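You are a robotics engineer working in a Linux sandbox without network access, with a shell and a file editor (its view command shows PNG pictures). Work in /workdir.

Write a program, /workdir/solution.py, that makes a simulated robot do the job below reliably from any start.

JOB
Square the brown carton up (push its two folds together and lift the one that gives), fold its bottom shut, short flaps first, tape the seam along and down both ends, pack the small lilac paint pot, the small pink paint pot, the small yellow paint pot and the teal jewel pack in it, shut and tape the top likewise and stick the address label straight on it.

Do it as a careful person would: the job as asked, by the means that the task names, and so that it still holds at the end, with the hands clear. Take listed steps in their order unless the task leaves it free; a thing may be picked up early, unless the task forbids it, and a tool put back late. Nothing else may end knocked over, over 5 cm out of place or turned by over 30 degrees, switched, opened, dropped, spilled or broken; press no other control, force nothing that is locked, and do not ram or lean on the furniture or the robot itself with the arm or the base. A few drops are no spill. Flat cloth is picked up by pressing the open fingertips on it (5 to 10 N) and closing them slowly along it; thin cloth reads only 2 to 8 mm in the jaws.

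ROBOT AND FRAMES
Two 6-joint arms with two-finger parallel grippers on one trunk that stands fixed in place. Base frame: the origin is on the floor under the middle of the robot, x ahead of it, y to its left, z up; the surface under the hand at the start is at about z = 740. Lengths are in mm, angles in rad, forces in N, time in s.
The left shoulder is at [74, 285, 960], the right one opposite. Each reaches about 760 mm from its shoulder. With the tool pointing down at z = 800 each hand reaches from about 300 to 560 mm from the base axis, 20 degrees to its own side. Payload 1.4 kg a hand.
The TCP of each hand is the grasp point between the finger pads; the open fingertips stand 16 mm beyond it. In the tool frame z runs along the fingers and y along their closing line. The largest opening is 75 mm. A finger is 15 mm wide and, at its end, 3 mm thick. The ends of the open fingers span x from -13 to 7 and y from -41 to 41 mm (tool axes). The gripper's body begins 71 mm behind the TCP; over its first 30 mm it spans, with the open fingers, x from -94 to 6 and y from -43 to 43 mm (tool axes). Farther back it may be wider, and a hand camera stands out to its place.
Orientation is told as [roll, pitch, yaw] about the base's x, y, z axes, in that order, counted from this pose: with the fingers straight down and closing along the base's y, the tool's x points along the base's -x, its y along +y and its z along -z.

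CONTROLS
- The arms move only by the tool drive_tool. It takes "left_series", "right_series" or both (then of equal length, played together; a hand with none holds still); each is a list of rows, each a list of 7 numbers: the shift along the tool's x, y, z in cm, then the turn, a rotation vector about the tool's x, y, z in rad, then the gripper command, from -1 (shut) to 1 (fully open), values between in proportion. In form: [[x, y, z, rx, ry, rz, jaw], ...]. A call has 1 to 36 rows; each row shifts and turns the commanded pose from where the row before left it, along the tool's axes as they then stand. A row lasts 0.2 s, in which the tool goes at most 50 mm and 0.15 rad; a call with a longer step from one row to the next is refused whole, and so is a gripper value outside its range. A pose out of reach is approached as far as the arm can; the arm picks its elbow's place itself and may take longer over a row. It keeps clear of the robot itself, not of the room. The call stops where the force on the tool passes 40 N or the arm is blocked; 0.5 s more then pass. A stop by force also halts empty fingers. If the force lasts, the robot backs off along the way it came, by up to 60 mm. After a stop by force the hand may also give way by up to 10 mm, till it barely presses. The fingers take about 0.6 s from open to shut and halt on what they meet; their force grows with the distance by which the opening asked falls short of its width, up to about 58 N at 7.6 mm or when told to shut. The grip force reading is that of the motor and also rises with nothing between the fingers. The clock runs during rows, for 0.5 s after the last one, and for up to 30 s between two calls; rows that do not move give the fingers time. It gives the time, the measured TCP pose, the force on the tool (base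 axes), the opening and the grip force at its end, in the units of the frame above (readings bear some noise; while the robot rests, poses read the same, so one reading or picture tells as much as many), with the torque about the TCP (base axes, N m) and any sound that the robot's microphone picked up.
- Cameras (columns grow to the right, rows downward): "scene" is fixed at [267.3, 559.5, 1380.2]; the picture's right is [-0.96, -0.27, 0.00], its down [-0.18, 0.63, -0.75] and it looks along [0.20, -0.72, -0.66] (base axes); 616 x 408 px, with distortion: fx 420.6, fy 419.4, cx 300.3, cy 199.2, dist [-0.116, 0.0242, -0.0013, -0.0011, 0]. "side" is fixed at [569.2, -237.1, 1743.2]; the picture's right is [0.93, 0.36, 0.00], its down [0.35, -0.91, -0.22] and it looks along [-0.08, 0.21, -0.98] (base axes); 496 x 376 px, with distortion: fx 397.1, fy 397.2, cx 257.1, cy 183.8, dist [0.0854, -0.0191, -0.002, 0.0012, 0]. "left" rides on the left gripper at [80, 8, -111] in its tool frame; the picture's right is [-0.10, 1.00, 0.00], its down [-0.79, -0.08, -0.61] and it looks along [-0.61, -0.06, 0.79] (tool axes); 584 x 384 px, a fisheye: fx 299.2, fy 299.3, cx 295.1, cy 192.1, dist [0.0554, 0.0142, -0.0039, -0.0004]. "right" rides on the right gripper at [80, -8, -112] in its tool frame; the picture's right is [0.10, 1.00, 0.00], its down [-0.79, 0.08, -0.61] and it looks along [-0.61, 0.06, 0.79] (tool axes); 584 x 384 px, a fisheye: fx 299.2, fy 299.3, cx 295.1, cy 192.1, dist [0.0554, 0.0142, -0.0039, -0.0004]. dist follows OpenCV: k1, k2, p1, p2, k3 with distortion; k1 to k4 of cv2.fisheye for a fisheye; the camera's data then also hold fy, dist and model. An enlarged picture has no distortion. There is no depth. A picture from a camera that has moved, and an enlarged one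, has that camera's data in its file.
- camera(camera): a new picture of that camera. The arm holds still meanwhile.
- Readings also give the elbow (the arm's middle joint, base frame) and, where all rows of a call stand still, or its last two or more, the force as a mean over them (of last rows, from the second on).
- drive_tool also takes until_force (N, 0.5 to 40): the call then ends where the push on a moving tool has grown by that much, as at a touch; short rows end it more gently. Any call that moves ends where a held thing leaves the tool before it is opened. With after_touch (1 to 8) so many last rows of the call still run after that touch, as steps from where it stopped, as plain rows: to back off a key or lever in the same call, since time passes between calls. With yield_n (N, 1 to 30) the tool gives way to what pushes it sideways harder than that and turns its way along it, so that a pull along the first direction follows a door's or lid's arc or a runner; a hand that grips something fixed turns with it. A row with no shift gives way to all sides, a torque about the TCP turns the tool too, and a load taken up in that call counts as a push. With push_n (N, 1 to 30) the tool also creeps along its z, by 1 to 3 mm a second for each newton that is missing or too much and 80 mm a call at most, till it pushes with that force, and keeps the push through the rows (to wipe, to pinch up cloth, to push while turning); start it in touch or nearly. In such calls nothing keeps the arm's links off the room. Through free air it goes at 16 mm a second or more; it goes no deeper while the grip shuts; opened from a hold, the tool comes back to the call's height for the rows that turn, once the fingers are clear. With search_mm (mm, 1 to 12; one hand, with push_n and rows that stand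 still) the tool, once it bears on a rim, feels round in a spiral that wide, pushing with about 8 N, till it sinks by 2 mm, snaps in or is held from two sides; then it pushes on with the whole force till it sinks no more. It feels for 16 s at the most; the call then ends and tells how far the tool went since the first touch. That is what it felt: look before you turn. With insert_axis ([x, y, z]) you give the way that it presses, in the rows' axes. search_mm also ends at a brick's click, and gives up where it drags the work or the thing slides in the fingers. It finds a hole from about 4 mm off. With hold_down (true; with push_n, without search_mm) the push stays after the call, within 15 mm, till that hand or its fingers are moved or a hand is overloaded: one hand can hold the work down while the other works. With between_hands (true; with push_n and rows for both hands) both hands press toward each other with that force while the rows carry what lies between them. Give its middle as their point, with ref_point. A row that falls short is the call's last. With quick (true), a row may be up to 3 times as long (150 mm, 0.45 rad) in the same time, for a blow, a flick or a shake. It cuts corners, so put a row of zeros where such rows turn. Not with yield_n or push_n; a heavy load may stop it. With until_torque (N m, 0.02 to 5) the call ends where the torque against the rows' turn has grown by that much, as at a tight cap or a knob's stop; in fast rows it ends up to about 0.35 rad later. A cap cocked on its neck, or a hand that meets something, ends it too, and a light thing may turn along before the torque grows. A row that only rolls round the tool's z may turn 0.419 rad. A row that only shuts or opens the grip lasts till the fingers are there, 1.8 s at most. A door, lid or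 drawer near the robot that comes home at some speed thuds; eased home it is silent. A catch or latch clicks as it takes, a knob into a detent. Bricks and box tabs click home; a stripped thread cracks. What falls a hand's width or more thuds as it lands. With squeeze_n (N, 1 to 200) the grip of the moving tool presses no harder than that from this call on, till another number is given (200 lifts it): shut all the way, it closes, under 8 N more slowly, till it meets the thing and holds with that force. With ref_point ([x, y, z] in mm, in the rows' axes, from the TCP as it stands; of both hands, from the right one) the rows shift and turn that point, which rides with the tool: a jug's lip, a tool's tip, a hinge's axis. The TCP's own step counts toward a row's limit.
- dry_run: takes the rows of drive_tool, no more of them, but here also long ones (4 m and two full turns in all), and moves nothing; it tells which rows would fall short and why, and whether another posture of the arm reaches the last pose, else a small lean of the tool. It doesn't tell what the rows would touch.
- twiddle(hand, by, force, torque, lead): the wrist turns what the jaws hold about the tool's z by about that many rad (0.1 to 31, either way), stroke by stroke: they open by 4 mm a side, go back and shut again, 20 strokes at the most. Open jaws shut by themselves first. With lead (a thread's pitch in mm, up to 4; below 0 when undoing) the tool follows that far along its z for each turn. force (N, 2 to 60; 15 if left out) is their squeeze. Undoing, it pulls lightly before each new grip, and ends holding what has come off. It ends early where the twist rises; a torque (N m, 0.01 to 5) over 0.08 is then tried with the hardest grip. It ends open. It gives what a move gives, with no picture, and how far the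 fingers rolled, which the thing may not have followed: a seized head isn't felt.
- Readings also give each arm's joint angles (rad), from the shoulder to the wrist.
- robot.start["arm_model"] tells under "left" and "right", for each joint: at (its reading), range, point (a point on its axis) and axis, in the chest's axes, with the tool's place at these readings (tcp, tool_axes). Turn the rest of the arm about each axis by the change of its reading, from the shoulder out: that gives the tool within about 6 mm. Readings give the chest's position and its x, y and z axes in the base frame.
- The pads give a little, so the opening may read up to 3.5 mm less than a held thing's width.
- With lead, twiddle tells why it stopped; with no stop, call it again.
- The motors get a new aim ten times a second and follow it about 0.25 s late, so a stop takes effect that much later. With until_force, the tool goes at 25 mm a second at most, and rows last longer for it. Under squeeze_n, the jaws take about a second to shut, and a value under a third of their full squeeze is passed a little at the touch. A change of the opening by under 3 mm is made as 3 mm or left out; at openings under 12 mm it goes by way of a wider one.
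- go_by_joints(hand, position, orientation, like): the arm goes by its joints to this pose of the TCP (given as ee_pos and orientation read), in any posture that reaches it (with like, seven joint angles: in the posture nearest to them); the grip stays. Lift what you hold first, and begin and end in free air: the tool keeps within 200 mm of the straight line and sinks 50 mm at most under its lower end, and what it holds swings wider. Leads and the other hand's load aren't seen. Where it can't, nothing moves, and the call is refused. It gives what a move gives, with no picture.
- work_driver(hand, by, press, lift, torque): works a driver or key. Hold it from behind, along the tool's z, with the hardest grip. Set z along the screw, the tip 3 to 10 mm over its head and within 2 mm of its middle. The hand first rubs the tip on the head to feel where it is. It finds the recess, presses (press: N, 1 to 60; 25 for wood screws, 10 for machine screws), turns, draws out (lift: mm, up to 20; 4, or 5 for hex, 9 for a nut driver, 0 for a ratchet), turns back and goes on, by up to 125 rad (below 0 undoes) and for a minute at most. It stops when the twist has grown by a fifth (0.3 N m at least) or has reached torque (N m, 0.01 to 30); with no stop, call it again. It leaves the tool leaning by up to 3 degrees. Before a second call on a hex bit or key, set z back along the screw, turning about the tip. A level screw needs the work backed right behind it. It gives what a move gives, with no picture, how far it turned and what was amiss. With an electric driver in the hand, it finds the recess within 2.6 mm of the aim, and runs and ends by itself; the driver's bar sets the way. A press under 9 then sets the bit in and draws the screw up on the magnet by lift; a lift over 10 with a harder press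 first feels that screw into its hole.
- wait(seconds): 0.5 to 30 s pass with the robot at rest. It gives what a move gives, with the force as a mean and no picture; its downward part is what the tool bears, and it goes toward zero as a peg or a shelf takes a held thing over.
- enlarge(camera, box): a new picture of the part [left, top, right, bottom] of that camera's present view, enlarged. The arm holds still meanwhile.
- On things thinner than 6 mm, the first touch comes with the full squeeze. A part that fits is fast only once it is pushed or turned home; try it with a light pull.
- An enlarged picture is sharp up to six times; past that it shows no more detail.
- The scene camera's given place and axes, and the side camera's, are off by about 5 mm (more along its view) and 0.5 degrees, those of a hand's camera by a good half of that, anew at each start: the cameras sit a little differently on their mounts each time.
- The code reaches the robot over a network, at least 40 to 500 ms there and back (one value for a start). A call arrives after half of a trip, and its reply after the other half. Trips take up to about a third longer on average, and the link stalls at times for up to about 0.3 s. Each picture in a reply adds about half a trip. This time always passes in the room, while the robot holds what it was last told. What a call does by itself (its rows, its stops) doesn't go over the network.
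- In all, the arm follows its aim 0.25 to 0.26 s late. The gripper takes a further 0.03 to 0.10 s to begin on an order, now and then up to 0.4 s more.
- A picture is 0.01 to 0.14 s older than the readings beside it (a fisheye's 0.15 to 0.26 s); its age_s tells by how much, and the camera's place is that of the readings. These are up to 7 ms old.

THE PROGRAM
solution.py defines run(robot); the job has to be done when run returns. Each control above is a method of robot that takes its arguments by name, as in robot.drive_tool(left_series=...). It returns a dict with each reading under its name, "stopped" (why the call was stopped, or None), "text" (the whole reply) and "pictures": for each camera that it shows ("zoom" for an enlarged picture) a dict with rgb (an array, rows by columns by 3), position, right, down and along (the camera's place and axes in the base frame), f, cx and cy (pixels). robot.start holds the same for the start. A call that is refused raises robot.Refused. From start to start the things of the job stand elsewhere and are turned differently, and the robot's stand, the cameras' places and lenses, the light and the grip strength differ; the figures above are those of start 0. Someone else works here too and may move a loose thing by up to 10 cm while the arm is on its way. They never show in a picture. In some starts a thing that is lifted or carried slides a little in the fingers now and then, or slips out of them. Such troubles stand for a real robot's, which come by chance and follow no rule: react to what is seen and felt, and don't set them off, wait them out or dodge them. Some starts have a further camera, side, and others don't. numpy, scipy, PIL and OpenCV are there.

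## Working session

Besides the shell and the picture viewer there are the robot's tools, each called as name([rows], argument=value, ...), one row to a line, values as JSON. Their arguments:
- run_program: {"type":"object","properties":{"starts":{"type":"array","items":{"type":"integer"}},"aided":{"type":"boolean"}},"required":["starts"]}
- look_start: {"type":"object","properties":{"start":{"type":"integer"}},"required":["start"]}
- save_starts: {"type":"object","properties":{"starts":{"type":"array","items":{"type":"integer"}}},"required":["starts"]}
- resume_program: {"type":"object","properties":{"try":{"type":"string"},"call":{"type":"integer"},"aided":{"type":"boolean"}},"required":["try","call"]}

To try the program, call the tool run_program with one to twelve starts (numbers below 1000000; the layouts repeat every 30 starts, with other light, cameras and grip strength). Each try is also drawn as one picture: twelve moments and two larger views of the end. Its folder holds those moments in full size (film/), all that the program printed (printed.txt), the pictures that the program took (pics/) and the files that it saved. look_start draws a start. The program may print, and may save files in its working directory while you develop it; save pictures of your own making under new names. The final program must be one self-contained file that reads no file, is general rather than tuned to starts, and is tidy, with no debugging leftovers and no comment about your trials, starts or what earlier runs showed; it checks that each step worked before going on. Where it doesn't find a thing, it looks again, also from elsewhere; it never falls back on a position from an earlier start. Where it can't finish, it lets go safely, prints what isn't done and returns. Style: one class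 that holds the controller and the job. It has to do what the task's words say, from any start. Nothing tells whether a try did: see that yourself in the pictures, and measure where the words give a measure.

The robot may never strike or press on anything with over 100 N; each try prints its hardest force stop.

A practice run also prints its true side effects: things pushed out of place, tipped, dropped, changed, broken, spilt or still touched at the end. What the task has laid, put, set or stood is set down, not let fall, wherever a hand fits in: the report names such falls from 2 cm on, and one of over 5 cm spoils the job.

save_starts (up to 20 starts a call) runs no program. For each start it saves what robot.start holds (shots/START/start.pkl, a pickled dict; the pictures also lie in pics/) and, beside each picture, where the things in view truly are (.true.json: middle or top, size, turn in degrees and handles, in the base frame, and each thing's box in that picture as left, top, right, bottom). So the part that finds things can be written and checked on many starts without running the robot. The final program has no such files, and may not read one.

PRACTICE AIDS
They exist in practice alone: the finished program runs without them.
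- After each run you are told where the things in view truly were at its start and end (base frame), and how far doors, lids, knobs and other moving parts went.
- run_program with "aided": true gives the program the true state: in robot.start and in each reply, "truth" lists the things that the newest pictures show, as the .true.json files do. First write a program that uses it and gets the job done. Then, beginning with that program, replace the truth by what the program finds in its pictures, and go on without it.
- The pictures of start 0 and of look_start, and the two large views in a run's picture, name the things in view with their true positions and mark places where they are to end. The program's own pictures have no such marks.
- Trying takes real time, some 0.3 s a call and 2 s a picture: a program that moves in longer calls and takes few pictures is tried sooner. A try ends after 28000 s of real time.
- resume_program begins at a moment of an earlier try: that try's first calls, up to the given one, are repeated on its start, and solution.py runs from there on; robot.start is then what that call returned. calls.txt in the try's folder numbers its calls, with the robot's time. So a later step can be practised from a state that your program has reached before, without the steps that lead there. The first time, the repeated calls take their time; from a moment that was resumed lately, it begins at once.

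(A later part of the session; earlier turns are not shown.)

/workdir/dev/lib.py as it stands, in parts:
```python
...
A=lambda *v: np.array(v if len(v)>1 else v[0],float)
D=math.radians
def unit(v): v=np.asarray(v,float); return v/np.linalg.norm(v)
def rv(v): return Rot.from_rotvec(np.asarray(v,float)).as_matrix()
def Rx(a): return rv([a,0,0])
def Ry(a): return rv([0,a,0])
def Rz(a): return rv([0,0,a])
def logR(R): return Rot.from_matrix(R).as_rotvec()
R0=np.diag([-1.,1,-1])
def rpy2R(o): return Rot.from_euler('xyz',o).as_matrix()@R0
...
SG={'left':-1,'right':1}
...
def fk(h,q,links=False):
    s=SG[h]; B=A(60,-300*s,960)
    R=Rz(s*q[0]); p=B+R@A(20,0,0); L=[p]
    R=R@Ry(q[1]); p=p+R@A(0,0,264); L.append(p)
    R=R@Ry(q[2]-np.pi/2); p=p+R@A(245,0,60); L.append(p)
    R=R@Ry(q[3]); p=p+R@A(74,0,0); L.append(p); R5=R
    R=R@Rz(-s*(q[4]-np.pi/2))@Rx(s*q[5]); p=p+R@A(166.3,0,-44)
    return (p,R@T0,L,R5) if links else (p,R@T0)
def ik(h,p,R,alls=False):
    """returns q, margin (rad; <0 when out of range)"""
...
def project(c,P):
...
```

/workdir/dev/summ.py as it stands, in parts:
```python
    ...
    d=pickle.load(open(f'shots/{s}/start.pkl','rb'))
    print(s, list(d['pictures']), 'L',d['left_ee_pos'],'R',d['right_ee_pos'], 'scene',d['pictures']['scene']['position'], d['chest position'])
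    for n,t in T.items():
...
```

```bash
cd /workdir; head -24 runs/005_start0/printed.txt; cat > dev/mont.py <<'E'
import sys,glob
from PIL import Image, ImageDraw
# usage: mont.py out cols scale files...
out,cols,sc=sys.argv[1],int(sys.argv[2]),float(sys.argv[3]); fs=sys.argv[4:]
ims=[Image.open(f).convert('RGB') for f in fs]
w=int(max(i.width for i in ims)*sc);h=int(max(i.height for i in ims)*sc)
W=Image.new('RGB',(w*cols,h*((len(ims)+cols-1)//cols)))
for k,(f,i) in enumerate(zip(fs,ims)):
    i=i.resize((int(i.width*sc),int(i.height*sc)),Image.LANCZOS); ImageDraw.Draw(i).text((3,3),f.split('/')[-1][:-4],fill=(255,255,0))
    W.paste(i,((k%cols)*w,(k//cols)*h))
W.save('/workdir/v/'+out+'.png')
E
python3 dev/mont.py a 3 1 $(ls runs/005_start0/pics/*.png | grep -v 000_)
```

```text
right t 1.4 cmd [ 400. -250.  950.] err [-8.4  1.1  1.9] rot [ 0.5  0.8 -0. ] F [-3.7, -0.2, -2.0] None m 0.23
right t 2.1 cmd [ 400. -250.  950.] err [-5.7  1.7  2.5] rot [ 0.5  0.4 -0. ] F [-5.9, -1.1, -2.0] None m 0.23
right t 2.9 cmd [ 400. -250.  950.] err [-5.6  1.7  2.5] rot [ 0.5  0.4 -0. ] F [-6.1, -0.3, -1.5] None m 0.23
right t 3.9 cmd [ 400. -250.  900.] err [-5.4  1.8 10.5] rot [ 0.5  0.6 -0. ] F [0.0, -0.3, 1.1] None m 0.42
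right t 4.6 cmd [ 400. -250.  895.] err [ 1.8  2.5 11.4] rot [ 0.7 -1.1  0. ] F [0.6, 0.4, 1.8] None m 0.44
right t 5.4 cmd [ 400. -250.  890.] err [ 1.3  2.7 10.3] rot [ 0.7 -0.9  0. ] F [0.6, 0.0, 1.6] None m 0.46
right t 6.1 cmd [ 400. -250.  895.] err [1.8 2.6 5.2] rot [ 0.7 -1.1  0. ] F [-1.5, 0.6, 1.0] None m 0.44
right t 6.9 cmd [ 400. -250.  900.] err [0.4 2.5 0.6] rot [ 0.6 -0.7  0. ] F [-3.2, -0.1, -0.5] None m 0.42
right t 7.7 cmd [ 400. -250.  905.] err [-3.1  1.9 -3.4] rot [ 0.5  0.1 -0. ] F [-4.2, -0.2, -1.4] None m 0.4
right t 8.4 cmd [ 400. -250.  910.] err [-1.9  1.9 -3.6] rot [ 0.5  0.1 -0. ] F [-3.6, 0.1, -2.0] None m 0.39
right t 9.2 cmd [ 410. -250.  910.] err [-1.5  2.9  3.3] rot [ 0.7 -1.1 -0.1] F [-5.9, -0.2, -1.6] None m 0.37
right t 10.0 cmd [ 420. -250.  910.] err [-2.1  4.   2.5] rot [ 0.7 -0.9 -0.1] F [-5.8, -0.7, -1.3] None m 0.35
right t 10.8 cmd [ 410. -250.  910.] err [ 1.8  3.2 -1.5] rot [ 0.5  0.4 -0.1] F [4.3, 0.2, 1.1] None m 0.37
right t 11.6 cmd [ 400. -250.  910.] err [-1.2  1.9 -5.5] rot [ 0.3  1.9 -0.1] F [5.8, 0.9, 0.2] None m 0.39
right t 12.4 cmd [ 400. -240.  910.] err [-1.2 -2.3 -4.9] rot [0.3 1.4 0.3] F [4.7, 0.2, -0.4] None m 0.38
right t 13.1 cmd [ 400. -230.  910.] err [-2.6 -2.1 -4.6] rot [0.3 1.4 0.5] F [2.5, -0.4, 0.1] None m 0.38
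right t 13.9 cmd [ 400. -240.  910.] err [-2.5  5.2 -4.6] rot [ 0.3  1.4 -0.1] F [3.5, 1.2, 0.4] None m 0.38
right t 14.6 cmd [ 400. -250.  910.] err [-0.7  4.6 -4.7] rot [ 0.3  1.4 -0.5] F [5.9, 1.7, 0.7] None m 0.39
right t 16.0 cmd [ 520. -250.  910.] err [-5.7  4.7  3.6] rot [ 0.8 -3.  -0.4] F [-8.9, -1.1, -2.0] None m -0.17
right t 17.0 cmd [ 520. -100.  910.] err [ -12.7 -119.9    4.7] rot [ 0.7 -1.7  0.5] F [-1.1, 0.5, 1.2] None m -0.4
right t 19.1 cmd [ 300. -100.  910.] err [ -14.3 -121.    -3.9] rot [0.2 1.  0.4] F [3.0, 0.5, 0.9] None m 0.45
right t 21.8 cmd [ 300. -400.  910.] err [-35.  -19.   12.2] rot [3.6 6.  6.3] F [-1.1, 7.8, 1.1] stopped in row 10 (right hand): the arm was blocked (forearm on something outside); the commanded pose is now the measured one m 0.49
right t 23.7 cmd [ 400. -250.  950.] err [-37.  -24.6   3.8] rot [1.2 2.9 5.5] F [-5.0, -0.5, -0.7] None m 0.23
t: 23.7
```

View /workdir/v/a.png

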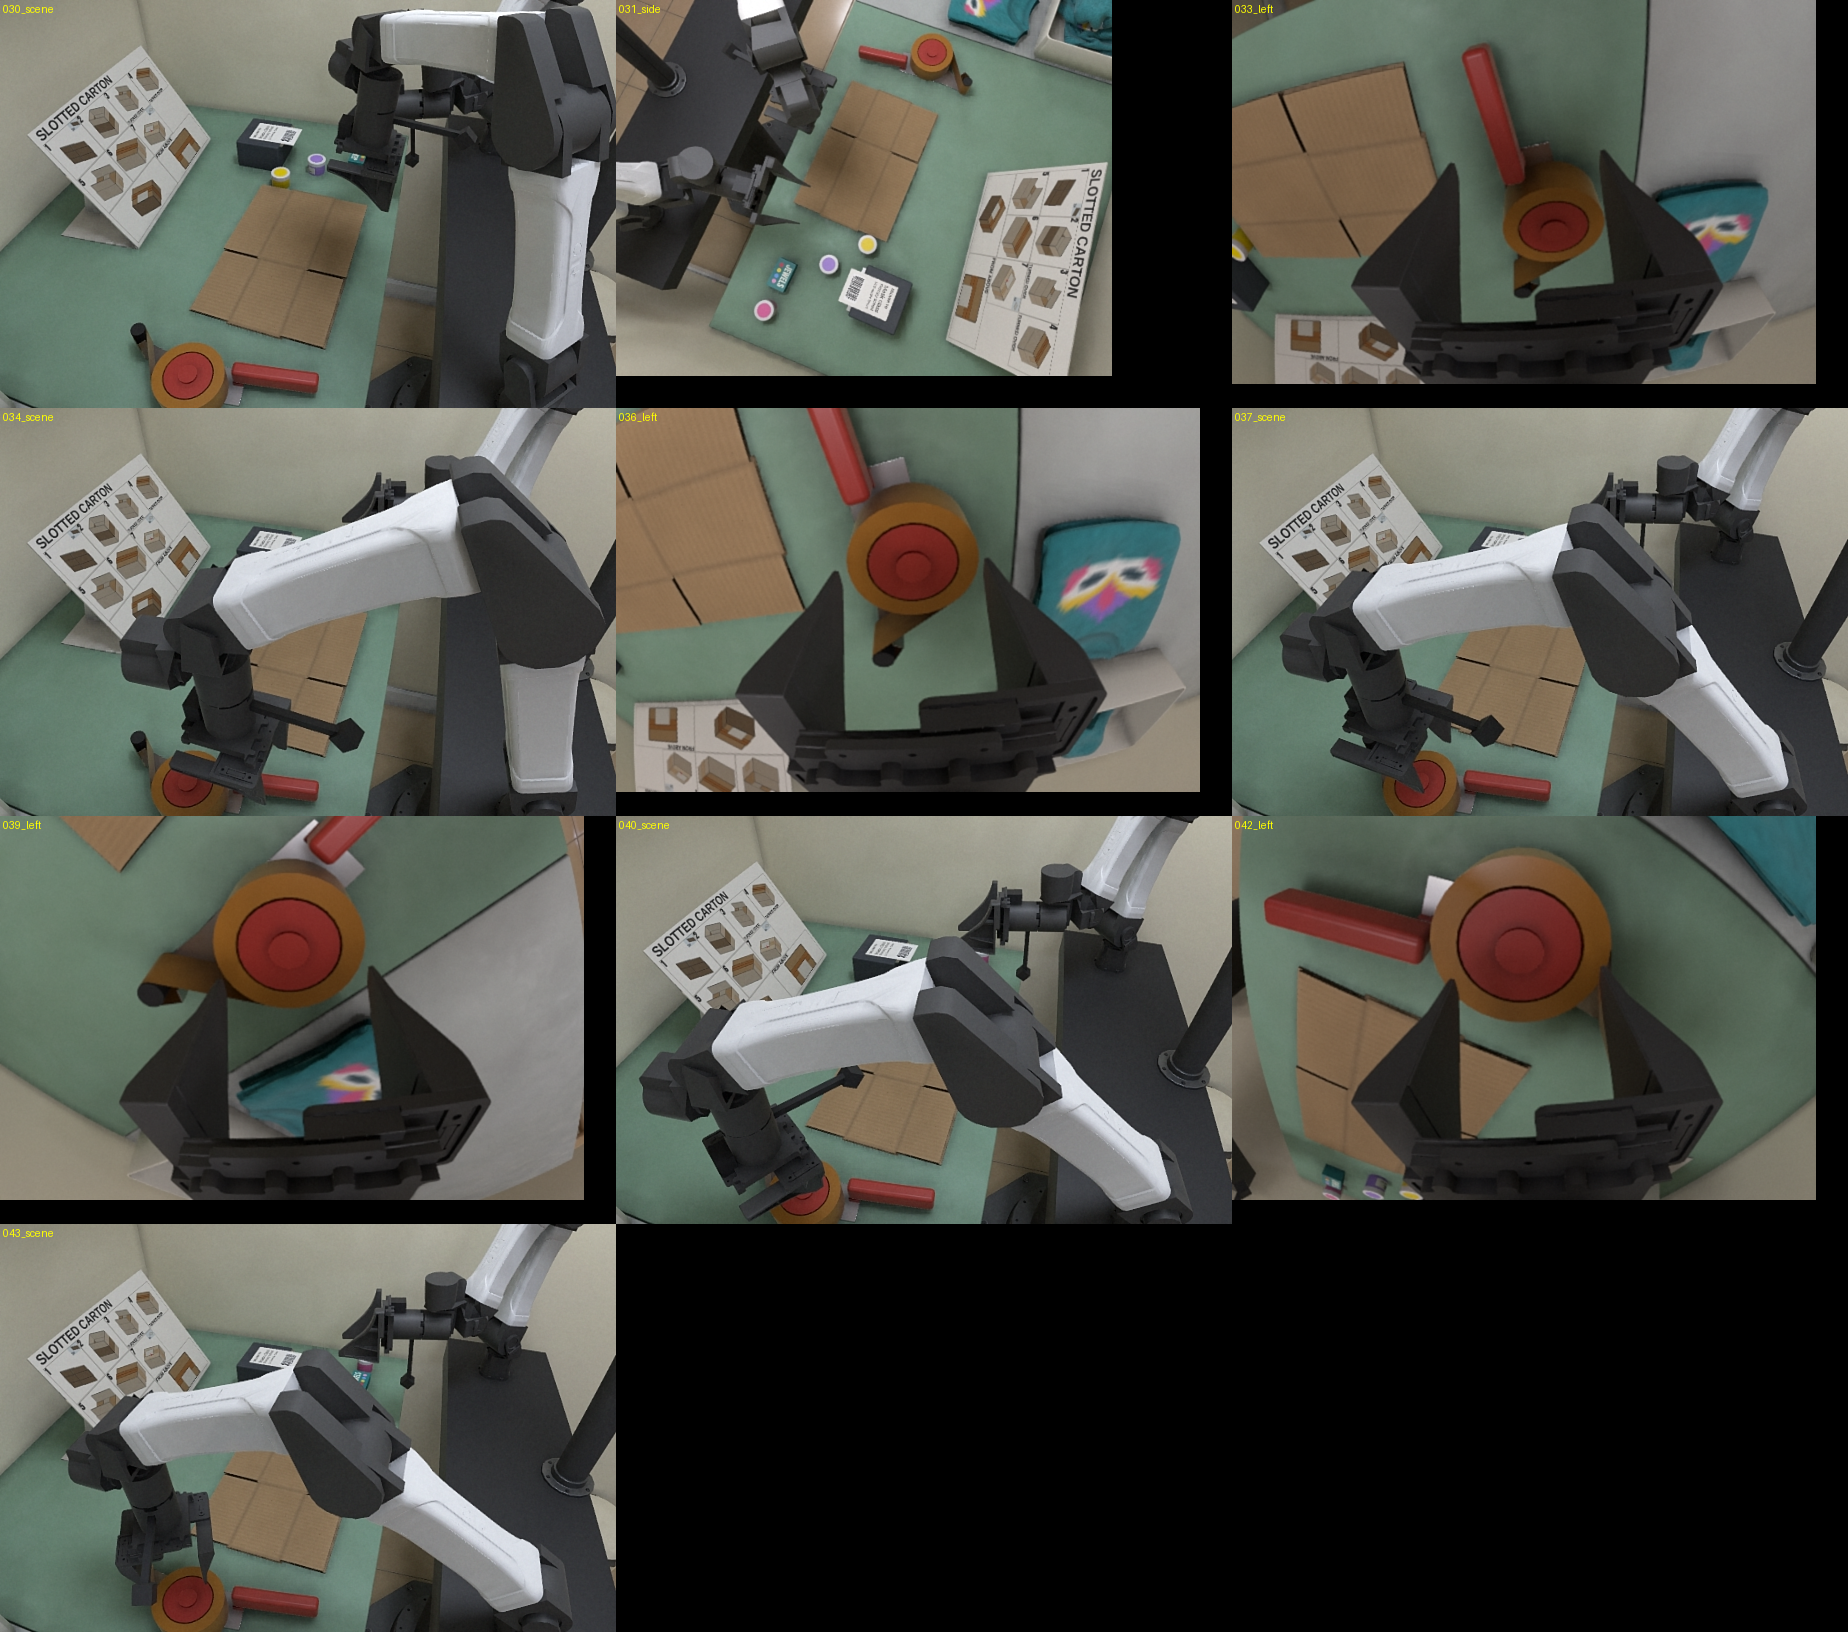

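```bash
cd /workdir/dev; cat > t2.py <<'E'
from lib import *
print('radial reach range (from arm base axis) by z and tool pitch (0=down, 90=forward), margin .06')
for pit in [-20,0,15,30,45,60,75,90,110]:
    s=f'{pit:4d} '
    for z in [750,800,850,900,950,1000,1050,1100,1200]:
        ok=[r for r in range(60,900,10) if ik('right',A(60+r,-300,z),Ry(D(-pit))@R0)[1]>.06]
        s+=f' z{z}:'+(f'{ok[0]}-{ok[-1]}' if ok else '   -   ')
    print(s)
E
python3 t2.py; cd ..; cat > solution.py <<'E'
import sys; sys.path.insert(0,'/workdir/dev')
from lib import *
def rows(p0,Ra,p1,Rb,jaw,step=30,rs=.12):
    w=logR(Ra.T@Rb); n=max(1,int(np.ceil(max(np.linalg.norm(p1-p0)/step,np.linalg.norm(w)/rs))))
    out=[];R=Ra
    for i in range(n):
        out.append([*(R.T@(p1-p0)/n/10),*(w/n),jaw]); R=R@rv(w/n)
    return [[float(x) for x in r] for r in out]
def run(robot):
    r=robot.start
    C={h:(A(r[h+'_ee_pos']),rpy2R(r[h+'_orientation'])) for h in SG}
    def go(h,p,R,jaw=1,**k):
        r=robot.drive_tool(**{h+'_series':rows(*C[h],A(p),R,jaw)},**k); C[h]=(A(p),R)
        print(h,'t',r['t'],'cmd',A(p),'err',A(r[h+'_ee_pos'])-p,'rot',np.degrees(logR(rpy2R(r[h+'_orientation'])@R.T)),'F',r[h+'_ft_force'],r['stopped'],'m',round(ik(h,A(p),R)[1],2))
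        return r
    h='left'
    def zoom(P,w=60):
        r=robot.camera(camera='left'); c=r['pictures']['left']; u,v=project(c,P)[0]; u=np.clip(u,w,584-w); v=np.clip(v,w*.66,384-w*.66)
        robot.enlarge(camera='left',box=[int(u-w),int(v-w*.66),int(u+w),int(v+w*.66)])
    N=A(605,300,770)
    go(h,(450,250,920),Ry(D(-10))@R0)
    for p,R in [((660,300,860),Ry(D(-25))@R0),((690,300,850),Rz(D(-80))@Ry(D(-10))@R0),((660,330,850),Ry(D(-25))@Rz(D(-80))@R0),((640,280,850),Ry(D(-25))@Rz(D(80))@R0)]:
        if ik(h,A(p),R)[1]<0: print('skip'); continue
        go(h,p,R); zoom(N,90)
    for cam,box in [('side',[325,55,365,105]),('scene',[120,315,180,365])]: robot.enlarge(camera=cam,box=box)
    go(h,(450,250,920),Ry(D(-10))@R0)
    go(h,(300,250,950),R0)
    for cam,box in [('side',[305,45,385,105]),('side',[235,25,365,110]),('scene',[110,310,210,378])]: robot.enlarge(camera=cam,box=box)
E
```

```text
radial reach range (from arm base axis) by z and tool pitch (0=down, 90=forward), margin .06
 -20  z750:60-400 z800:60-380 z850:60-350 z900:60-310 z950:70-220 z1000:   -    z1050:   -    z1100:   -    z1200:   -   
   0  z750:80-480 z800:60-470 z850:60-460 z900:60-440 z950:60-400 z1000:130-320 z1050:   -    z1100:   -    z1200:   -   
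  15  z750:140-540 z800:100-540 z850:60-530 z900:60-510 z950:60-490 z1000:90-460 z1050:150-390 z1100:   -    z1200:   -   
  30  z750:210-610 z800:180-600 z850:80-590 z900:60-580 z950:60-560 z1000:70-530 z1050:100-490 z1100:150-450 z1200:   -   
  45  z750:260-660 z800:260-660 z850:210-660 z900:120-640 z950:90-630 z1000:90-600 z1050:90-570 z1100:90-530 z1200:200-410
  60  z750:340-710 z800:310-710 z850:300-710 z900:230-700 z950:170-690 z1000:130-670 z1050:130-650 z1100:130-620 z1200:130-520
  75  z750:480-730 z800:440-740 z850:360-750 z900:340-740 z950:280-740 z1000:200-730 z1050:170-710 z1100:150-680 z1200:150-610
  90  z750:600-740 z800:580-750 z850:550-760 z900:490-770 z950:360-760 z1000:320-760 z1050:230-750 z1100:200-730 z1200:170-680
 110  z750:680-700 z800:690-720 z850:690-740 z900:670-760 z950:650-760 z1000:600-770 z1050:520-760 z1100:240-760 z1200:190-730
```

run_program(starts=[0])

```text
start 0: the program ran to its end; ended at 12 s after 14 calls; force stops 0; side effects: none; picture: runs/006_start0/film.png
truly, at the start (base frame, mm): brown carton middle [452.0, 99.0, 742.0], turned -92.0 degrees; small lilac paint pot middle [462.0, -262.0, 759.0], turned 104.0 degrees; brown carton inside top [407.0, 101.0, 818.0], turned -92.0 degrees; small pink paint pot middle [363.0, -410.0, 759.0], turned 37.0 degrees; small yellow paint pot middle [531.0, -185.0, 759.0], turned -12.0 degrees; teal jewel pack middle [364.0, -325.0, 753.0], turned -93.0 degrees; address label middle [574.0, -289.0, 815.0], turned -91.0 degrees; brown carton back bottom flap middle [358.0, -47.0, 751.0], turned to 0.0 degrees (shut 90.0, open 0.0); brown carton front bottom flap middle [363.0, 102.0, 742.0], turned to 0.0 degrees (shut 90.0, open 0.0); brown carton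 right bottom flap middle [361.0, -83.0, 744.0], turned to -0.0 degrees (shut 90.0, open 0.0); brown carton left bottom flap middle [368.0, 137.0, 748.0], turned to 0.0 degrees (shut 90.0, open 0.0); brown carton back wall middle [447.0, -50.0, 751.0], turned to 178.0 degrees (shut 90.0, open 0.0); brown carton left wall middle [453.0, 135.0, 748.0], turned to 2.0 degrees (shut 90.0, open 0.0); brown carton back top flap middle [536.0, -53.0, 751.0], turned to 0.0 degrees (shut 90.0, open 0.0); brown carton front top flap middle [541.0, 96.0, 742.0], turned to 0.0 degrees (shut 90.0, open 0.0); brown carton left top flap middle [538.0, 132.0, 748.0], turned to 0.0 degrees (shut 90.0, open 0.0)
truly, at the end (base frame, mm): brown carton middle [452.0, 99.0, 742.0], turned -92.0 degrees; small lilac paint pot middle [462.0, -262.0, 759.0], turned 104.0 degrees; brown carton inside top [407.0, 101.0, 818.0], turned -92.0 degrees; small pink paint pot middle [363.0, -410.0, 759.0], turned 37.0 degrees; small yellow paint pot middle [531.0, -185.0, 759.0], turned -12.0 degrees; teal jewel pack middle [364.0, -325.0, 753.0], turned -93.0 degrees; address label middle [574.0, -289.0, 815.0], turned -91.0 degrees; folded teal t-shirt middle [613.0, 545.0, 771.0], turned -89.0 degrees; folded teal t-shirt middle [623.0, 549.0, 750.0], turned -91.0 degrees; red tape gun middle [473.0, 321.0, 769.0], turned 7.0 degrees; brown carton right bottom flap middle [361.0, -83.0, 744.0], turned to -0.0 degrees (shut 90.0, open 0.0); brown carton back bottom flap middle [358.0, -47.0, 751.0], turned to 0.0 degrees (shut 90.0, open 0.0); teal painting t-shirt middle [870.0, 586.0, 776.0], its own corners (two of the hem, then the upper outer ends) [[949.0, 590.0, 745.0], [877.0, 582.0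, 745.0], [821.0, 684.0, 745.0], [925.0, 509.0, 745.0]], the middle of its top edge [786.0, 609.0, 749.0], 20% lying open; shirt basket middle [873.0, 595.0, 785.0], turned 90.0 degrees; brown carton back wall middle [447.0, -50.0, 751.0], turned to 178.0 degrees (shut 90.0, open 0.0); label feeder middle [600.0, -289.0, 777.0], turned -91.0 degrees
truly, parts that move: brown carton back bottom flap turns from 90 (shut) to 0 (open) degrees: 0 at the start, 0 to 0 on the way, 0 at the end; brown carton front bottom flap turns from 90 (shut) to 0 (open) degrees: 0 at the start, 0 to 0 on the way, 0 at the end; brown carton right bottom flap turns from 90 (shut) to 0 (open) degrees: -0 at the start, -0 to -0 on the way, -0 at the end; brown carton left bottom flap turns from 90 (shut) to 0 (open) degrees: 0 at the start, 0 to 0 on the way, 0 at the end; brown carton back wall turns from 90 (shut) to 0 (open) degrees: 178 at the start, 178 to 178 on the way, 178 at the end; brown carton left wall turns from 90 (shut) to 0 (open) degrees: 2 at the start, 2 to 2 on the way, 2 at the end; brown carton back top flap turns from 90 (shut) to 0 (open) degrees: 0 at the start, 0 to 0 on the way, 0 at the end; brown carton front top flap turns from 90 (shut) to 0 (open) degrees: 0 at the start, 0 to 0 on the way, 0 at the end
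left t 2.6 cmd [450. 250. 920.] err [-7.2 -0.9  2.3] rot [0.4 0.6 1.5] F [-5.0, 1.6, -1.7] None m 0.49
skip
skip
left t 5.5 cmd [660. 330. 850.] err [-7.9  0.   5.8] rot [-0.5  0.5  2.7] F [-8.8, 1.0, 0.2] None m 0.18
left t 7.9 cmd [640. 280. 850.] err [16.9 36.5 11.2] rot [  52.8   -0.8 -109. ] F [-3.6, -0.2, 0.0] None m 0.37
left t 11.1 cmd [450. 250. 920.] err [184.9 186.9  48.4] rot [ 43.8  -2.3 -99.4] F [8.5, 0.9, 1.2] None m 0.49
left t 11.8 cmd [300. 250. 950.] err [337.5 195.6  26.5] rot [  36.8   -8.6 -103.5] F [-1.3, -0.1, -2.5] None m 0.34
```

```bash
cd /workdir; python3 dev/mont.py a 3 1 $(ls runs/006_start0/pics/*.png | grep -v 000_)
```

```text
(no output)
```

View /workdir/v/a.png

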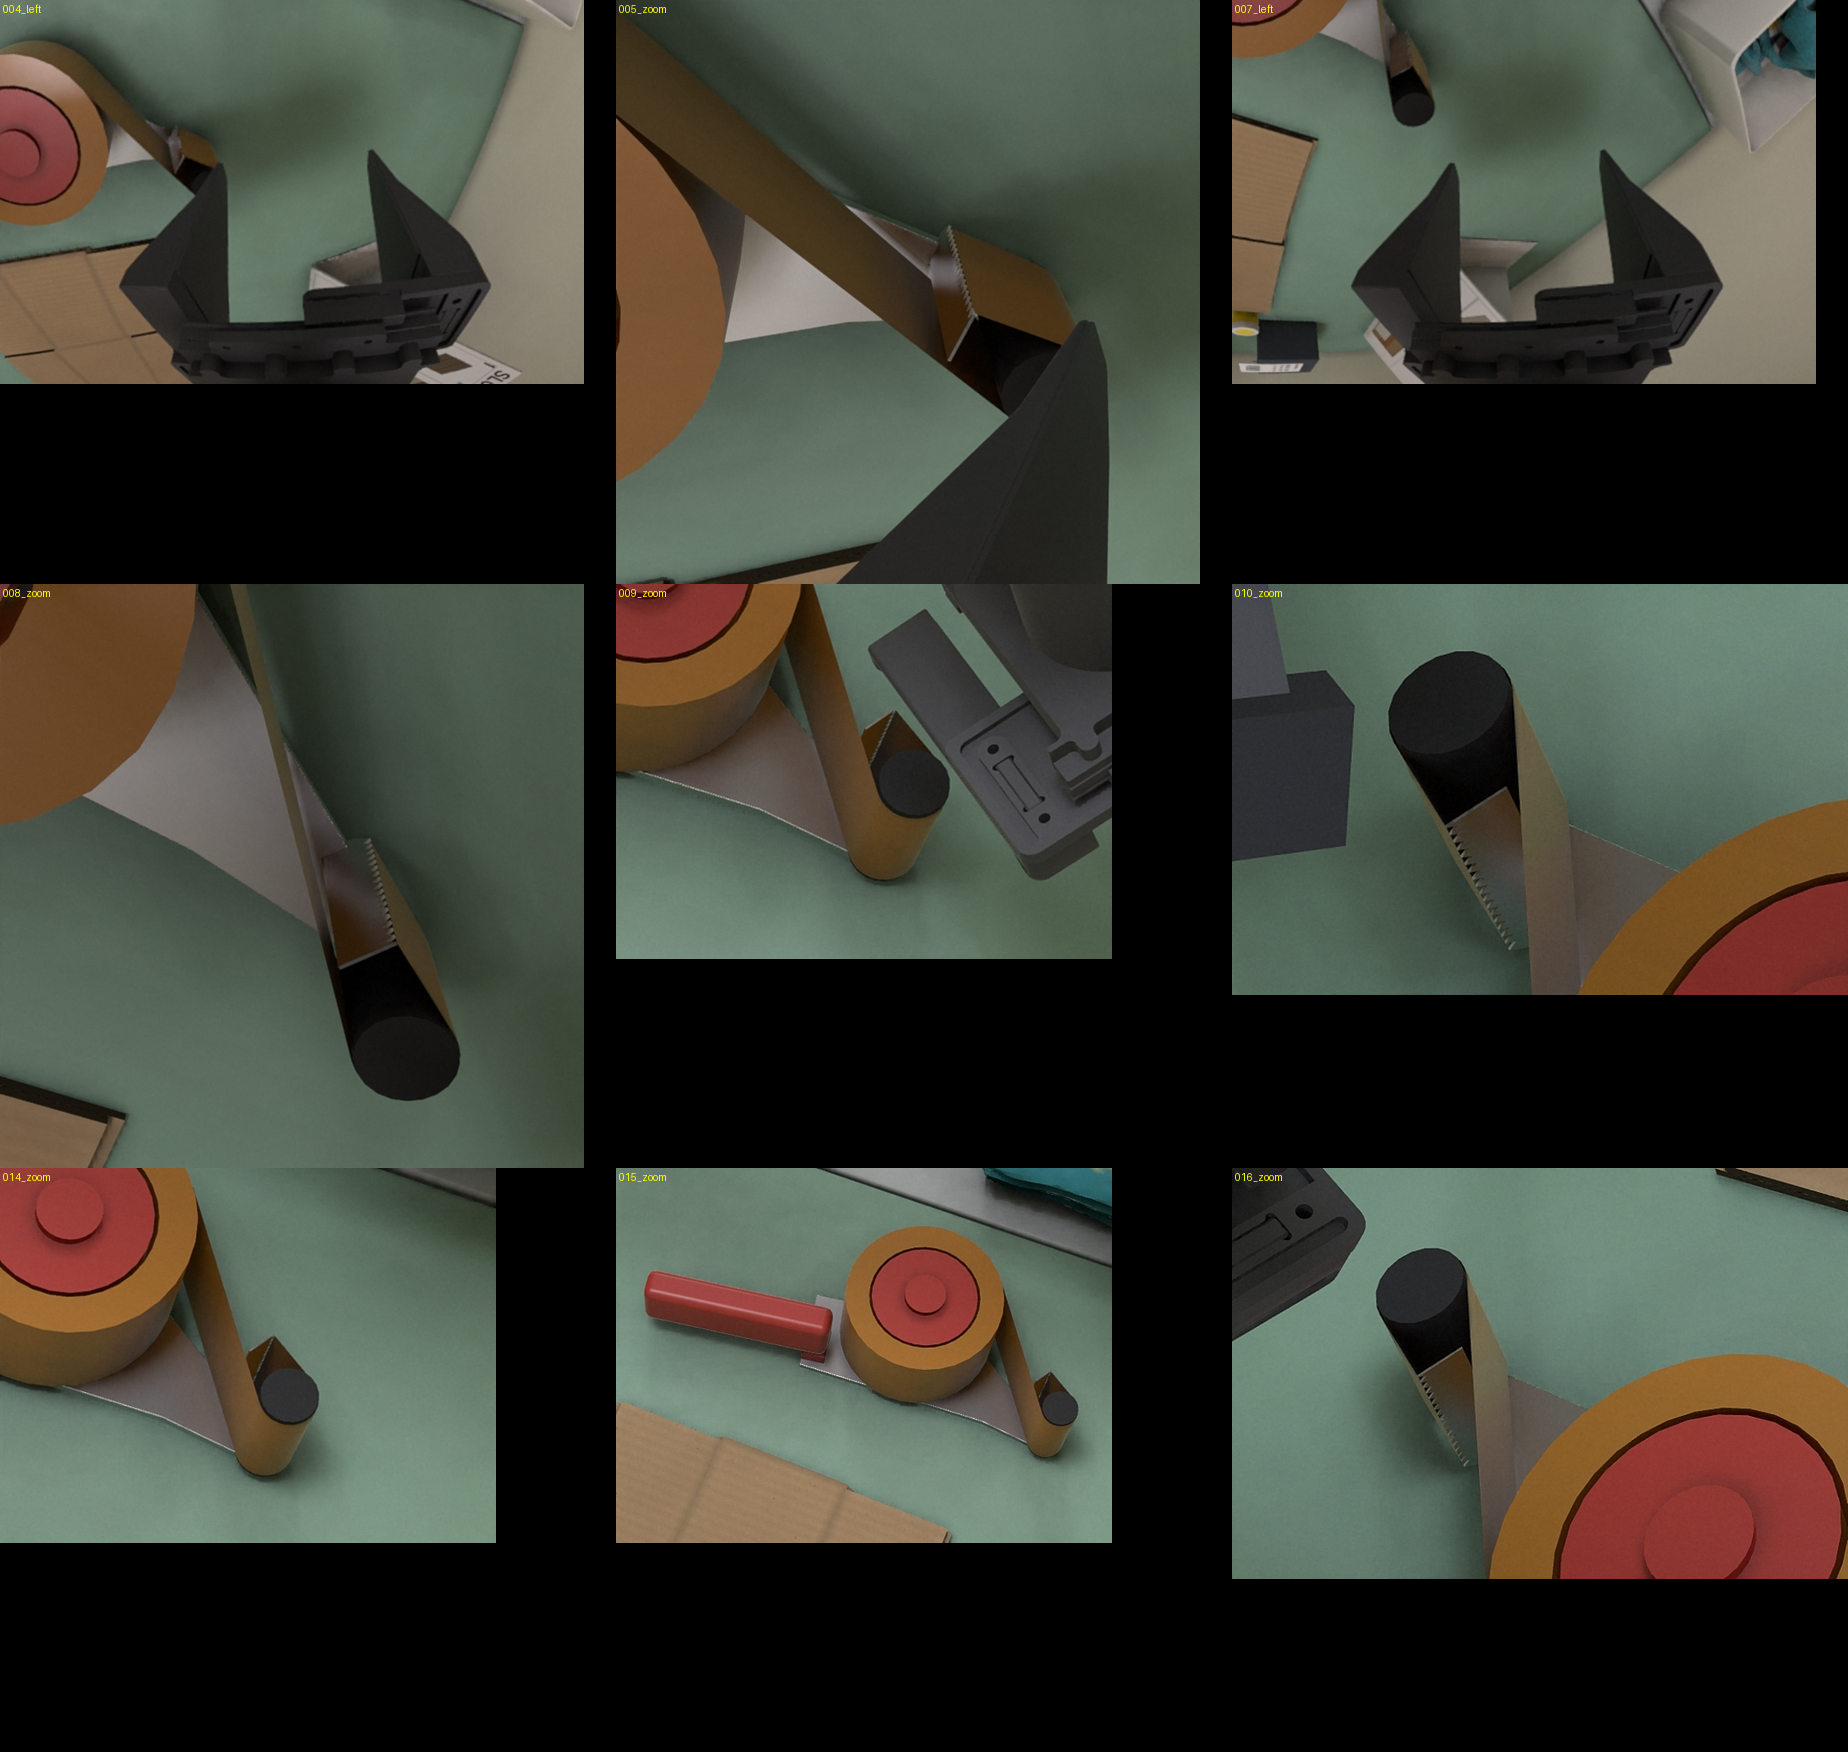

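```bash
cd /workdir; cat > dev/ctl.py <<'E'
from lib import *
import time,re,pickle
H=('left','right')
class Ctl:
    def __init__(s,robot):
        s.robot=robot; s.r=robot.start; s.n=0
        s.cmd={h:s.meas(h) for h in H}; s.jaw={h:s.r[h+'_width']/37.5-1 for h in H}
        s.verbose=True; s.hist={}
    def meas(s,h): return A(s.r[h+'_ee_pos']),rpy2R(s.r[h+'_orientation'])
    def F(s,h): return A(s.r.get(h+'_mean force',s.r[h+'_ft_force']))
    def save(s):
        pickle.dump((s.cmd,s.jaw),open(f'st_{s.n}.pkl','wb')); print('== saved at call',s.n)
    def load(s,run,n): s.cmd,s.jaw=pickle.load(open(f'/workdir/runs/{run}/st_{n}.pkl','rb')); s.n=n
    def call(s,name,**k):
        r=getattr(s.robot,name)(**k); s.n+=1
        if 'left_ee_pos' in r: s.r=r
        s.last=r
        return r
    def notes(s):
        return [l for l in s.r['text'].split('\n') if not re.match(r'(t:|left_|right_|chest|left joints|right joints|pictures|hardest|stops so)',l)]
    def seg(s,h,a,b,n,joint):
        if joint:
            qa,qb=ik(h,*a)[0],ik(h,*b)[0]
            return [fk(h,qa+(qb-qa)*i/n) for i in range(1,n)]+[b]
        w=logR(a[1].T@b[1]); return [(a[0]+(b[0]-a[0])*i/n,a[1]@rv(w*i/n)) for i in range(1,n+1)]
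    def move(s,left=None,right=None,step=25,turn=.1,joint=False,hold=0,**k):
        W={h:(w if isinstance(w,list) else [w]) for h,w in (('left',left),('right',right)) if w is not None}
        N=max(map(len,W.values())); P={h:[(*s.cmd[h],s.jaw[h])] for h in W}
        for i in range(N):
            T={}
            for h,w in W.items():
                t=w[min(i,len(w)-1)]; c=P[h][-1]
                T[h]=(c[0] if t[0] is None else A(t[0]),c[1] if t[1] is None else t[1],t[2] if len(t)>2 else c[2])
            n=1
            while True:
                S={h:s.seg(h,P[h][-1][:2],T[h][:2],n,joint) for h in W}
                m=max(max(np.linalg.norm(b[0]-a[0])/step,np.linalg.norm(logR(a[1].T@b[1]))/turn) for h in W for a,b in zip([P[h][-1]]+S[h],S[h]))
                if m<=1.001: break
                n=max(n+1,int(n*m))
            for h in W: P[h]+=[(*x,T[h][2]) for x in S[h]]
        for h in W:
            P[h]+=[P[h][-1]]*hold
            Q=[ik(h,p,R) for p,R,j in P[h]]
            m=min(q[1] for q in Q[1:])
            if m<0:
                i=int(np.argmin([q[1] for q in Q])); print('!! unreachable',h,P[h][i][0],np.round(Q[i][0],2).tolist(),round(m,2))
                if m<-.05: raise RuntimeError('unreachable')
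        L=len(next(iter(P.values())))-1
        for a in range(0,L,36):
            b=min(L,a+36)
            rows={h+'_series':[[*map(float,u[1].T@(v[0]-u[0])/10),*map(float,logR(u[1].T@v[1])),float(v[2])] for u,v in zip(P[h][a:b],P[h][a+1:b+1])] for h in W}
            r=s.call('drive_tool',**rows,**k)
            for h in W: s.cmd[h]=P[h][b][:2]; s.jaw[h]=P[h][b][2]
            if r['stopped']:
                for h in W: s.cmd[h]=s.meas(h)
                break
        if s.verbose: s.report(W)
        return r['stopped']
    def report(s,W):
        for h in W:
            p,R=s.meas(h); print(f'#{s.n}',h[0],'at',p,'err',p-s.cmd[h][0],'rot',np.degrees(logR(R@s.cmd[h][1].T)),'F',s.F(h),'w',s.r[h+'_width'],s.r[h+'_grasp_force'],*s.notes())
    def grip(s,h,w,**k): return s.move(**{h:(None,None,w/37.5-1)},hold=2,**k)
    def cam(s,c):
        r=s.call('camera',camera=c); s.upd(r); return r['pictures'][c]
    def zoom(s,c,P,w=80):
        cam=s.robot.start['pictures'].get(c) if c in('scene','side') else None
        if cam is None:
            cam=s.hist.get(c) if c in ('scene','side') else None
            if cam is None: cam=s.hist[c]=s.cam(c)
        u,v=project(cam,P)[0]; hh,ww=cam['rgb'].shape[:2]; u=np.clip(u,w,ww-w); v=np.clip(v,w*hh/ww,hh-w*hh/ww)
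        r=s.call('enlarge',camera=c,box=[int(u-w),int(v-w*hh/ww),int(u+w),int(v+w*hh/ww)]); s.upd(r); return r['pictures']['zoom']
    def upd(s,r): pass
    def truth(s): return {t['name']:t for t in s.last.get('truth',[])} if hasattr(s,'last') else {t['name']:t for t in s.r['truth']}
    def angles(s):
        T=s.truth(); o=''
        for n,t in T.items():
            if 'now' in t: o+=' '+''.join(w[:2] for w in n.split()[2:]).replace('fl','')+'=%d'%t['now']
        for n in ('brown carton','red tape gun'):
            if n in T: o+=f" | {n[-6:]} {T[n]['centre']} yaw {T[n]['yaw']} tilt {T[n].get('tilt')}"
        print('   T:',o)
    def touch(s,h,d,dist,f=5,step=4,**k):
        p,R=s.cmd[h]; return s.move(**{h:(p+unit(d)*dist,R)},step=step,until_force=f,**k)
E
cat > dev/t3.py <<'E'
from lib import *
# reachability for fold pushing
for nm,h,p in [('L','left',(456,215,760)),('R','right',(443,-165,760)),('R2','right',(447,-20,880)),('R3','right',(450,80,860))]:
  s=1 if h=='left' else -1
  for tilt in [0,20,40]:
    for roll in [0,90,-90]:
      R=Rx(D(-s*tilt))@Ry(D(-15))@Rz(D(roll))@R0
      q,m=ik(h,A(p),R); print(nm,tilt,roll,np.round(q,2).tolist(),round(m,2))
E
cd dev; python3 t3.py
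```

```text
L 0 0 [0.21, 0.7, 1.79, 0.39, 1.63, 0.2] 1.14
L 0 90 [0.12, 0.59, 2.06, 0.23, 1.6, 1.68] 0.38
L 0 -90 [0.35, 0.65, 1.95, 0.3, 1.66, -1.23] 0.83
L 20 0 [0.07, 0.69, 1.86, 0.29, 1.25, 0.16] 1.19
L 20 90 [-0.03, 0.66, 2.08, 0.14, 1.23, 1.63] 0.43
L 20 -90 [0.2, 0.58, 2.06, 0.17, 1.29, -1.28] 0.78
L 40 0 [-0.06, 0.78, 1.86, 0.22, 0.88, 0.13] 0.85
L 40 90 [-0.15, 0.81, 2.03, 0.08, 0.86, 1.6] 0.46
L 40 -90 [0.04, 0.6, 2.11, 0.06, 0.92, -1.3] 0.75
R 0 0 [0.34, 0.7, 1.78, 0.41, 1.66, 0.33] 1.13
R 0 90 [0.48, 0.67, 1.9, 0.34, 1.69, -1.1] 0.96
R 0 -90 [0.26, 0.58, 2.07, 0.24, 1.64, 1.82] 0.24
R 20 0 [0.2, 0.67, 1.91, 0.22, 1.29, 0.29] 1.15
R 20 90 [0.34, 0.58, 2.07, 0.13, 1.34, -1.14] 0.92
R 20 -90 [0.11, 0.63, 2.15, 0.05, 1.27, 1.78] 0.28
R 40 0 [0.06, 0.73, 1.97, 0.06, 0.92, 0.29] 0.89
R 40 90 [0.19, 0.58, 2.17, -0.07, 0.98, -1.14] 0.88
R 40 -90 [-0.01, 0.77, 2.15, -0.11, 0.9, 1.78] 0.28
R2 0 0 [0.63, 0.8, 1.08, 1.04, 1.72, 0.61] 0.45
R2 0 90 [0.76, 0.79, 1.14, 1.01, 1.75, -0.83] 0.52
R2 0 -90 [0.6, 0.56, 1.54, 0.83, 1.72, 2.16] -0.1
R2 20 0 [0.52, 0.62, 1.46, 0.66, 1.41, 0.6] 0.87
R2 20 90 [0.66, 0.57, 1.52, 0.63, 1.47, -0.84] 0.9
R2 20 -90 [0.49, 0.45, 1.82, 0.46, 1.4, 2.14] -0.08
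R2 40 0 [0.41, 0.54, 1.73, 0.29, 1.09, 0.66] 1.05
R2 40 90 [0.55, 0.44, 1.82, 0.25, 1.17, -0.79] 1.13
R2 40 -90 [0.39, 0.46, 2.04, 0.07, 1.08, 2.21] -0.15
R3 0 0 [0.77, 1.29, 0.24, 1.42, 1.75, 0.76] -0.14
R3 0 90 [0.88, 1.32, 0.24, 1.42, 1.77, -0.7] -0.16
R3 0 -90 [0.77, 0.86, 1.11, 0.98, 1.75, 2.32] -0.26
R3 20 0 [0.69, 0.89, 1.07, 0.76, 1.48, 0.76] 0.44
R3 20 90 [0.81, 0.88, 1.07, 0.76, 1.53, -0.7] 0.43
R3 20 -90 [0.69, 0.68, 1.54, 0.49, 1.48, 2.32] -0.26
R3 40 0 [0.61, 0.74, 1.49, 0.25, 1.2, 0.83] 0.98
R3 40 90 [0.73, 0.68, 1.53, 0.25, 1.28, -0.64] 1.03
R3 40 -90 [0.61, 0.65, 1.83, 0.01, 1.2, 2.4] -0.34
```

```bash
cd /workdir; cat > solution.py <<'E'
import sys; sys.path.insert(0,'/workdir/dev')
from ctl import *
def run(robot):
    s=Ctl(robot); T=s.truth(); c=T['brown carton']; Y=Rz(D(c['yaw']+90)); o=A(c['centre']); o[2]=740
    P=lambda x,y,z: o+Y@A(x,y,z)
    RL=Y@Rx(D(-20))@R0; RR=Y@Rx(D(25))@R0
    s.move(left=(P(-20,135,120),RL,-1),right=(P(0,-280,120),RR,-1),joint=True)
    s.move(left=(P(0,130,40),RL),right=(P(0,-275,40),RR))
    s.touch('left',(0,0,-1),45,6); s.touch('right',(0,0,-1),45,6)
    s.cam('scene'); s.cam('left'); s.cam('right'); s.angles()
    s.save()
    zl=s.meas('left')[0][2]-740; zr=s.meas('right')[0][2]-740
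    s.move(left=(P(0,115,zl),RL),right=(P(0,-262,zr),RR),step=5); s.angles()
    for a in [8,15,25,35,50,65,80,90]:
        a=D(a); s.move(right=(P(0,-110-150*np.cos(a)+6,zr+150*np.sin(a)*.85),RR),step=8); s.angles()
    s.cam('scene'); s.save()
    s.move(right=(P(0,-280,170),RR)); s.angles(); s.call('wait',seconds=5); s.angles(); s.cam('scene')
E
```

```text
(no output)
```

run_program(starts=[0], aided=true)

```text
start 0: the program ran to its end; ended at 31 s after 20 calls; force stops 0; side effects: none; picture: runs/007_start0/film.png
truly, at the start (base frame, mm): brown carton middle [452.0, 99.0, 742.0], turned -92.0 degrees; small lilac paint pot middle [462.0, -262.0, 759.0], turned 104.0 degrees; brown carton inside top [407.0, 101.0, 818.0], turned -92.0 degrees; small pink paint pot middle [363.0, -410.0, 759.0], turned 37.0 degrees; small yellow paint pot middle [531.0, -185.0, 759.0], turned -12.0 degrees; teal jewel pack middle [364.0, -325.0, 753.0], turned -93.0 degrees; address label middle [574.0, -289.0, 815.0], turned -91.0 degrees; brown carton back bottom flap middle [358.0, -47.0, 751.0], turned to 0.0 degrees (shut 90.0, open 0.0); brown carton front bottom flap middle [363.0, 102.0, 742.0], turned to 0.0 degrees (shut 90.0, open 0.0); brown carton right bottom flap middle [361.0, -83.0, 744.0], turned to -0.0 degrees (shut 90.0, open 0.0); brown carton left bottom flap middle [368.0, 137.0, 748.0], turned to 0.0 degrees (shut 90.0, open 0.0); brown carton back wall middle [447.0, -50.0, 751.0], turned to 178.0 degrees (shut 90.0, open 0.0); brown carton left wall middle [453.0, 135.0, 748.0], turned to 2.0 degrees (shut 90.0, open 0.0); brown carton back top flap middle [536.0, -53.0, 751.0], turned to 0.0 degrees (shut 90.0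, open 0.0); brown carton front top flap middle [541.0, 96.0, 742.0], turned to 0.0 degrees (shut 90.0, open 0.0); brown carton left top flap middle [538.0, 132.0, 748.0], turned to 0.0 degrees (shut 90.0, open 0.0)
truly, at the end (base frame, mm): brown carton middle [452.0, 99.0, 742.0], turned -92.0 degrees; small lilac paint pot middle [462.0, -262.0, 759.0], turned 104.0 degrees; brown carton inside top [407.0, 101.0, 818.0], turned -92.0 degrees; small pink paint pot middle [363.0, -410.0, 759.0], turned 37.0 degrees; small yellow paint pot middle [531.0, -185.0, 759.0], turned -12.0 degrees; teal jewel pack middle [364.0, -325.0, 753.0], turned -93.0 degrees; address label middle [574.0, -289.0, 815.0], turned -91.0 degrees; brown carton left wall middle [453.0, 135.0, 748.0], turned to 2.0 degrees (shut 90.0, open 0.0); red tape gun middle [473.0, 321.0, 769.0], turned 7.0 degrees; brown carton left top flap middle [538.0, 132.0, 748.0], turned to 0.0 degrees (shut 90.0, open 0.0); brown carton left bottom flap middle [368.0, 137.0, 748.0], turned to 0.0 degrees (shut 90.0, open 0.0); brown carton front top flap middle [541.0, 96.0, 742.0], turned to 0.0 degrees (shut 90.0, open 0.0); brown carton front bottom flap middle [363.0, 102.0, 742.0], turned to 0.0 degrees (shut 90.0, open 0.0); brown carton right wall middle [446.0, -86.0, 744.0], turned to 2.0 degrees (shut 90.0, open 0.0); brown carton back wall middle [447.0, -50.0, 751.0], turned to 178.0 degrees (shut 90.0, open 0.0); brown carton right bottom flap middle [361.0, -83.0, 744.0], turned to -0.0 degrees (shut 90.0, open 0.0)
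truly, parts that move: brown carton back bottom flap turns from 90 (shut) to 0 (open) degrees: 0 at the start, 0 to 0 on the way, 0 at the end; brown carton front bottom flap turns from 90 (shut) to 0 (open) degrees: 0 at the start, 0 to 0 on the way, 0 at the end; brown carton right bottom flap turns from 90 (shut) to 0 (open) degrees: -0 at the start, -0 to -0 on the way, -0 at the end; brown carton left bottom flap turns from 90 (shut) to 0 (open) degrees: 0 at the start, 0 to 0 on the way, 0 at the end; brown carton back wall turns from 90 (shut) to 0 (open) degrees: 178 at the start, 178 to 178 on the way, 178 at the end; brown carton left wall turns from 90 (shut) to 0 (open) degrees: 2 at the start, 2 to 2 on the way, 2 at the end; brown carton back top flap turns from 90 (shut) to 0 (open) degrees: 0 at the start, 0 to 0 on the way, 0 at the end; brown carton front top flap turns from 90 (shut) to 0 (open) degrees: 0 at the start, 0 to 0 on the way, 0 at the end
  -6.3 -14.5] rot [-1.   1.   0.2] F [ 0.  -0.7 -2. ] w 0.0 44.9
   T:  riwa=2 lewa=2 bawa=178 ribo=0 leto=0 lebo=0 babo=0 frto=0 | carton [452.0, 99.0, 742.0] yaw -92.0 tilt 0 | pe gun [473.0, 321.0, 769.0] yaw 7.0 tilt 0
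#10 r at [ 438.2 -155.8  785.4] err [ -5.1  -6.1 -16. ] rot [-1.   1.2  0.2] F [-1.1 -0.6 -1.3] w 0.0 44.7
   T:  lewa=2 riwa=2 bawa=178 leto=0 ribo=0 lebo=0 babo=0 frto=0 | carton [452.0, 99.0, 742.0] yaw -92.0 tilt 0 | pe gun [473.0, 321.0, 769.0] yaw 7.0 tilt 0
#11 r at [ 438.1 -146.3  805.1] err [ -5.5  -5.5 -17.2] rot [-0.8  1.3  0.2] F [-1.2 -0.4 -2.1] w 0.0 44.8
   T:  lewa=2 riwa=2 bawa=178 leto=0 ribo=0 lebo=0 babo=0 frto=0 | carton [452.0, 99.0, 742.0] yaw -92.0 tilt 0 | pe gun [473.0, 321.0, 769.0] yaw 7.0 tilt 0
#12 r at [ 438.8 -132.9  824.1] err [ -5.3  -5.2 -17.4] rot [-0.8  1.6  0.2] F [-0.6 -0.7 -2.2] w 0.0 44.9
   T:  lewa=2 riwa=2 bawa=178 leto=0 lebo=0 ribo=0 babo=0 frto=0 | carton [452.0, 99.0, 742.0] yaw -92.0 tilt 0 | pe gun [473.0, 321.0, 769.0] yaw 7.0 tilt 0
#13 r at [ 440.8 -105.2  848.1] err [ -4.2  -3.9 -18. ] rot [-0.4  1.6  0.4] F [-0.3 -1.  -3.5] w 0.0 44.3
   T:  lewa=2 riwa=2 bawa=178 leto=0 lebo=0 ribo=0 babo=0 bato=0 | carton [452.0, 99.0, 742.0] yaw -92.0 tilt 0 | pe gun [473.0, 321.0, 769.0] yaw 7.0 tilt 0
#14 r at [444.1 -70.1 874.9] err [-2.1 -1.8 -9.1] rot [0.4 0.7 0.6] F [-2.1 -0.6 -1.6] w 0.0 44.7
   T:  lewa=2 leto=0 lebo=0 bawa=178 riwa=2 frto=0 frbo=0 babo=0 | carton [452.0, 99.0, 742.0] yaw -92.0 tilt 0 | pe gun [473.0, 321.0, 769.0] yaw 7.0 tilt 0
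#15 r at [448.3 -32.3 899.8] err [ 0.8 -1.3  5.8] rot [ 1.2 -1.   0.6] F [-7.8 -3.6 -2. ] w 0.0 44.0
   T:  lewa=2 leto=0 lebo=0 frto=0 bawa=178 frbo=0 riwa=2 bato=0 | carton [452.0, 99.0, 742.0] yaw -92.0 tilt 0 | pe gun [473.0, 321.0, 769.0] yaw 7.0 tilt 0
#16 r at [448.7  -6.3 901.8] err [ 0.3 -1.4  5.9] rot [ 1.2 -0.9  0.6] F [-7.9 -3.9 -1.5] w 0.0 44.8
   T:  lewa=2 leto=0 lebo=0 frto=0 frbo=0 bawa=178 riwa=2 bato=0 | carton [452.0, 99.0, 742.0] yaw -92.0 tilt 0 | pe gun [473.0, 321.0, 769.0] yaw 7.0 tilt 0
== saved at call 17
#18 r at [ 448.2 -180.2  899.6] err [  6.    0.6 -10.4] rot [-1.2  0.3 -1.2] F [ 6.5 -0.2 -0.1] w 0.0 44.5
   T:  lewa=2 leto=0 lebo=0 frto=0 frbo=0 riwa=2 bawa=178 ribo=0 | carton [452.0, 99.0, 742.0] yaw -92.0 tilt 0 | pe gun [473.0, 321.0, 769.0] yaw 7.0 tilt 0
   T:  lewa=2 leto=0 lebo=0 frto=0 frbo=0 riwa=2 bawa=178 ribo=0 | carton [452.0, 99.0, 742.0] yaw -92.0 tilt 0 | pe gun [473.0, 321.0, 769.0] yaw 7.0 tilt 0
```

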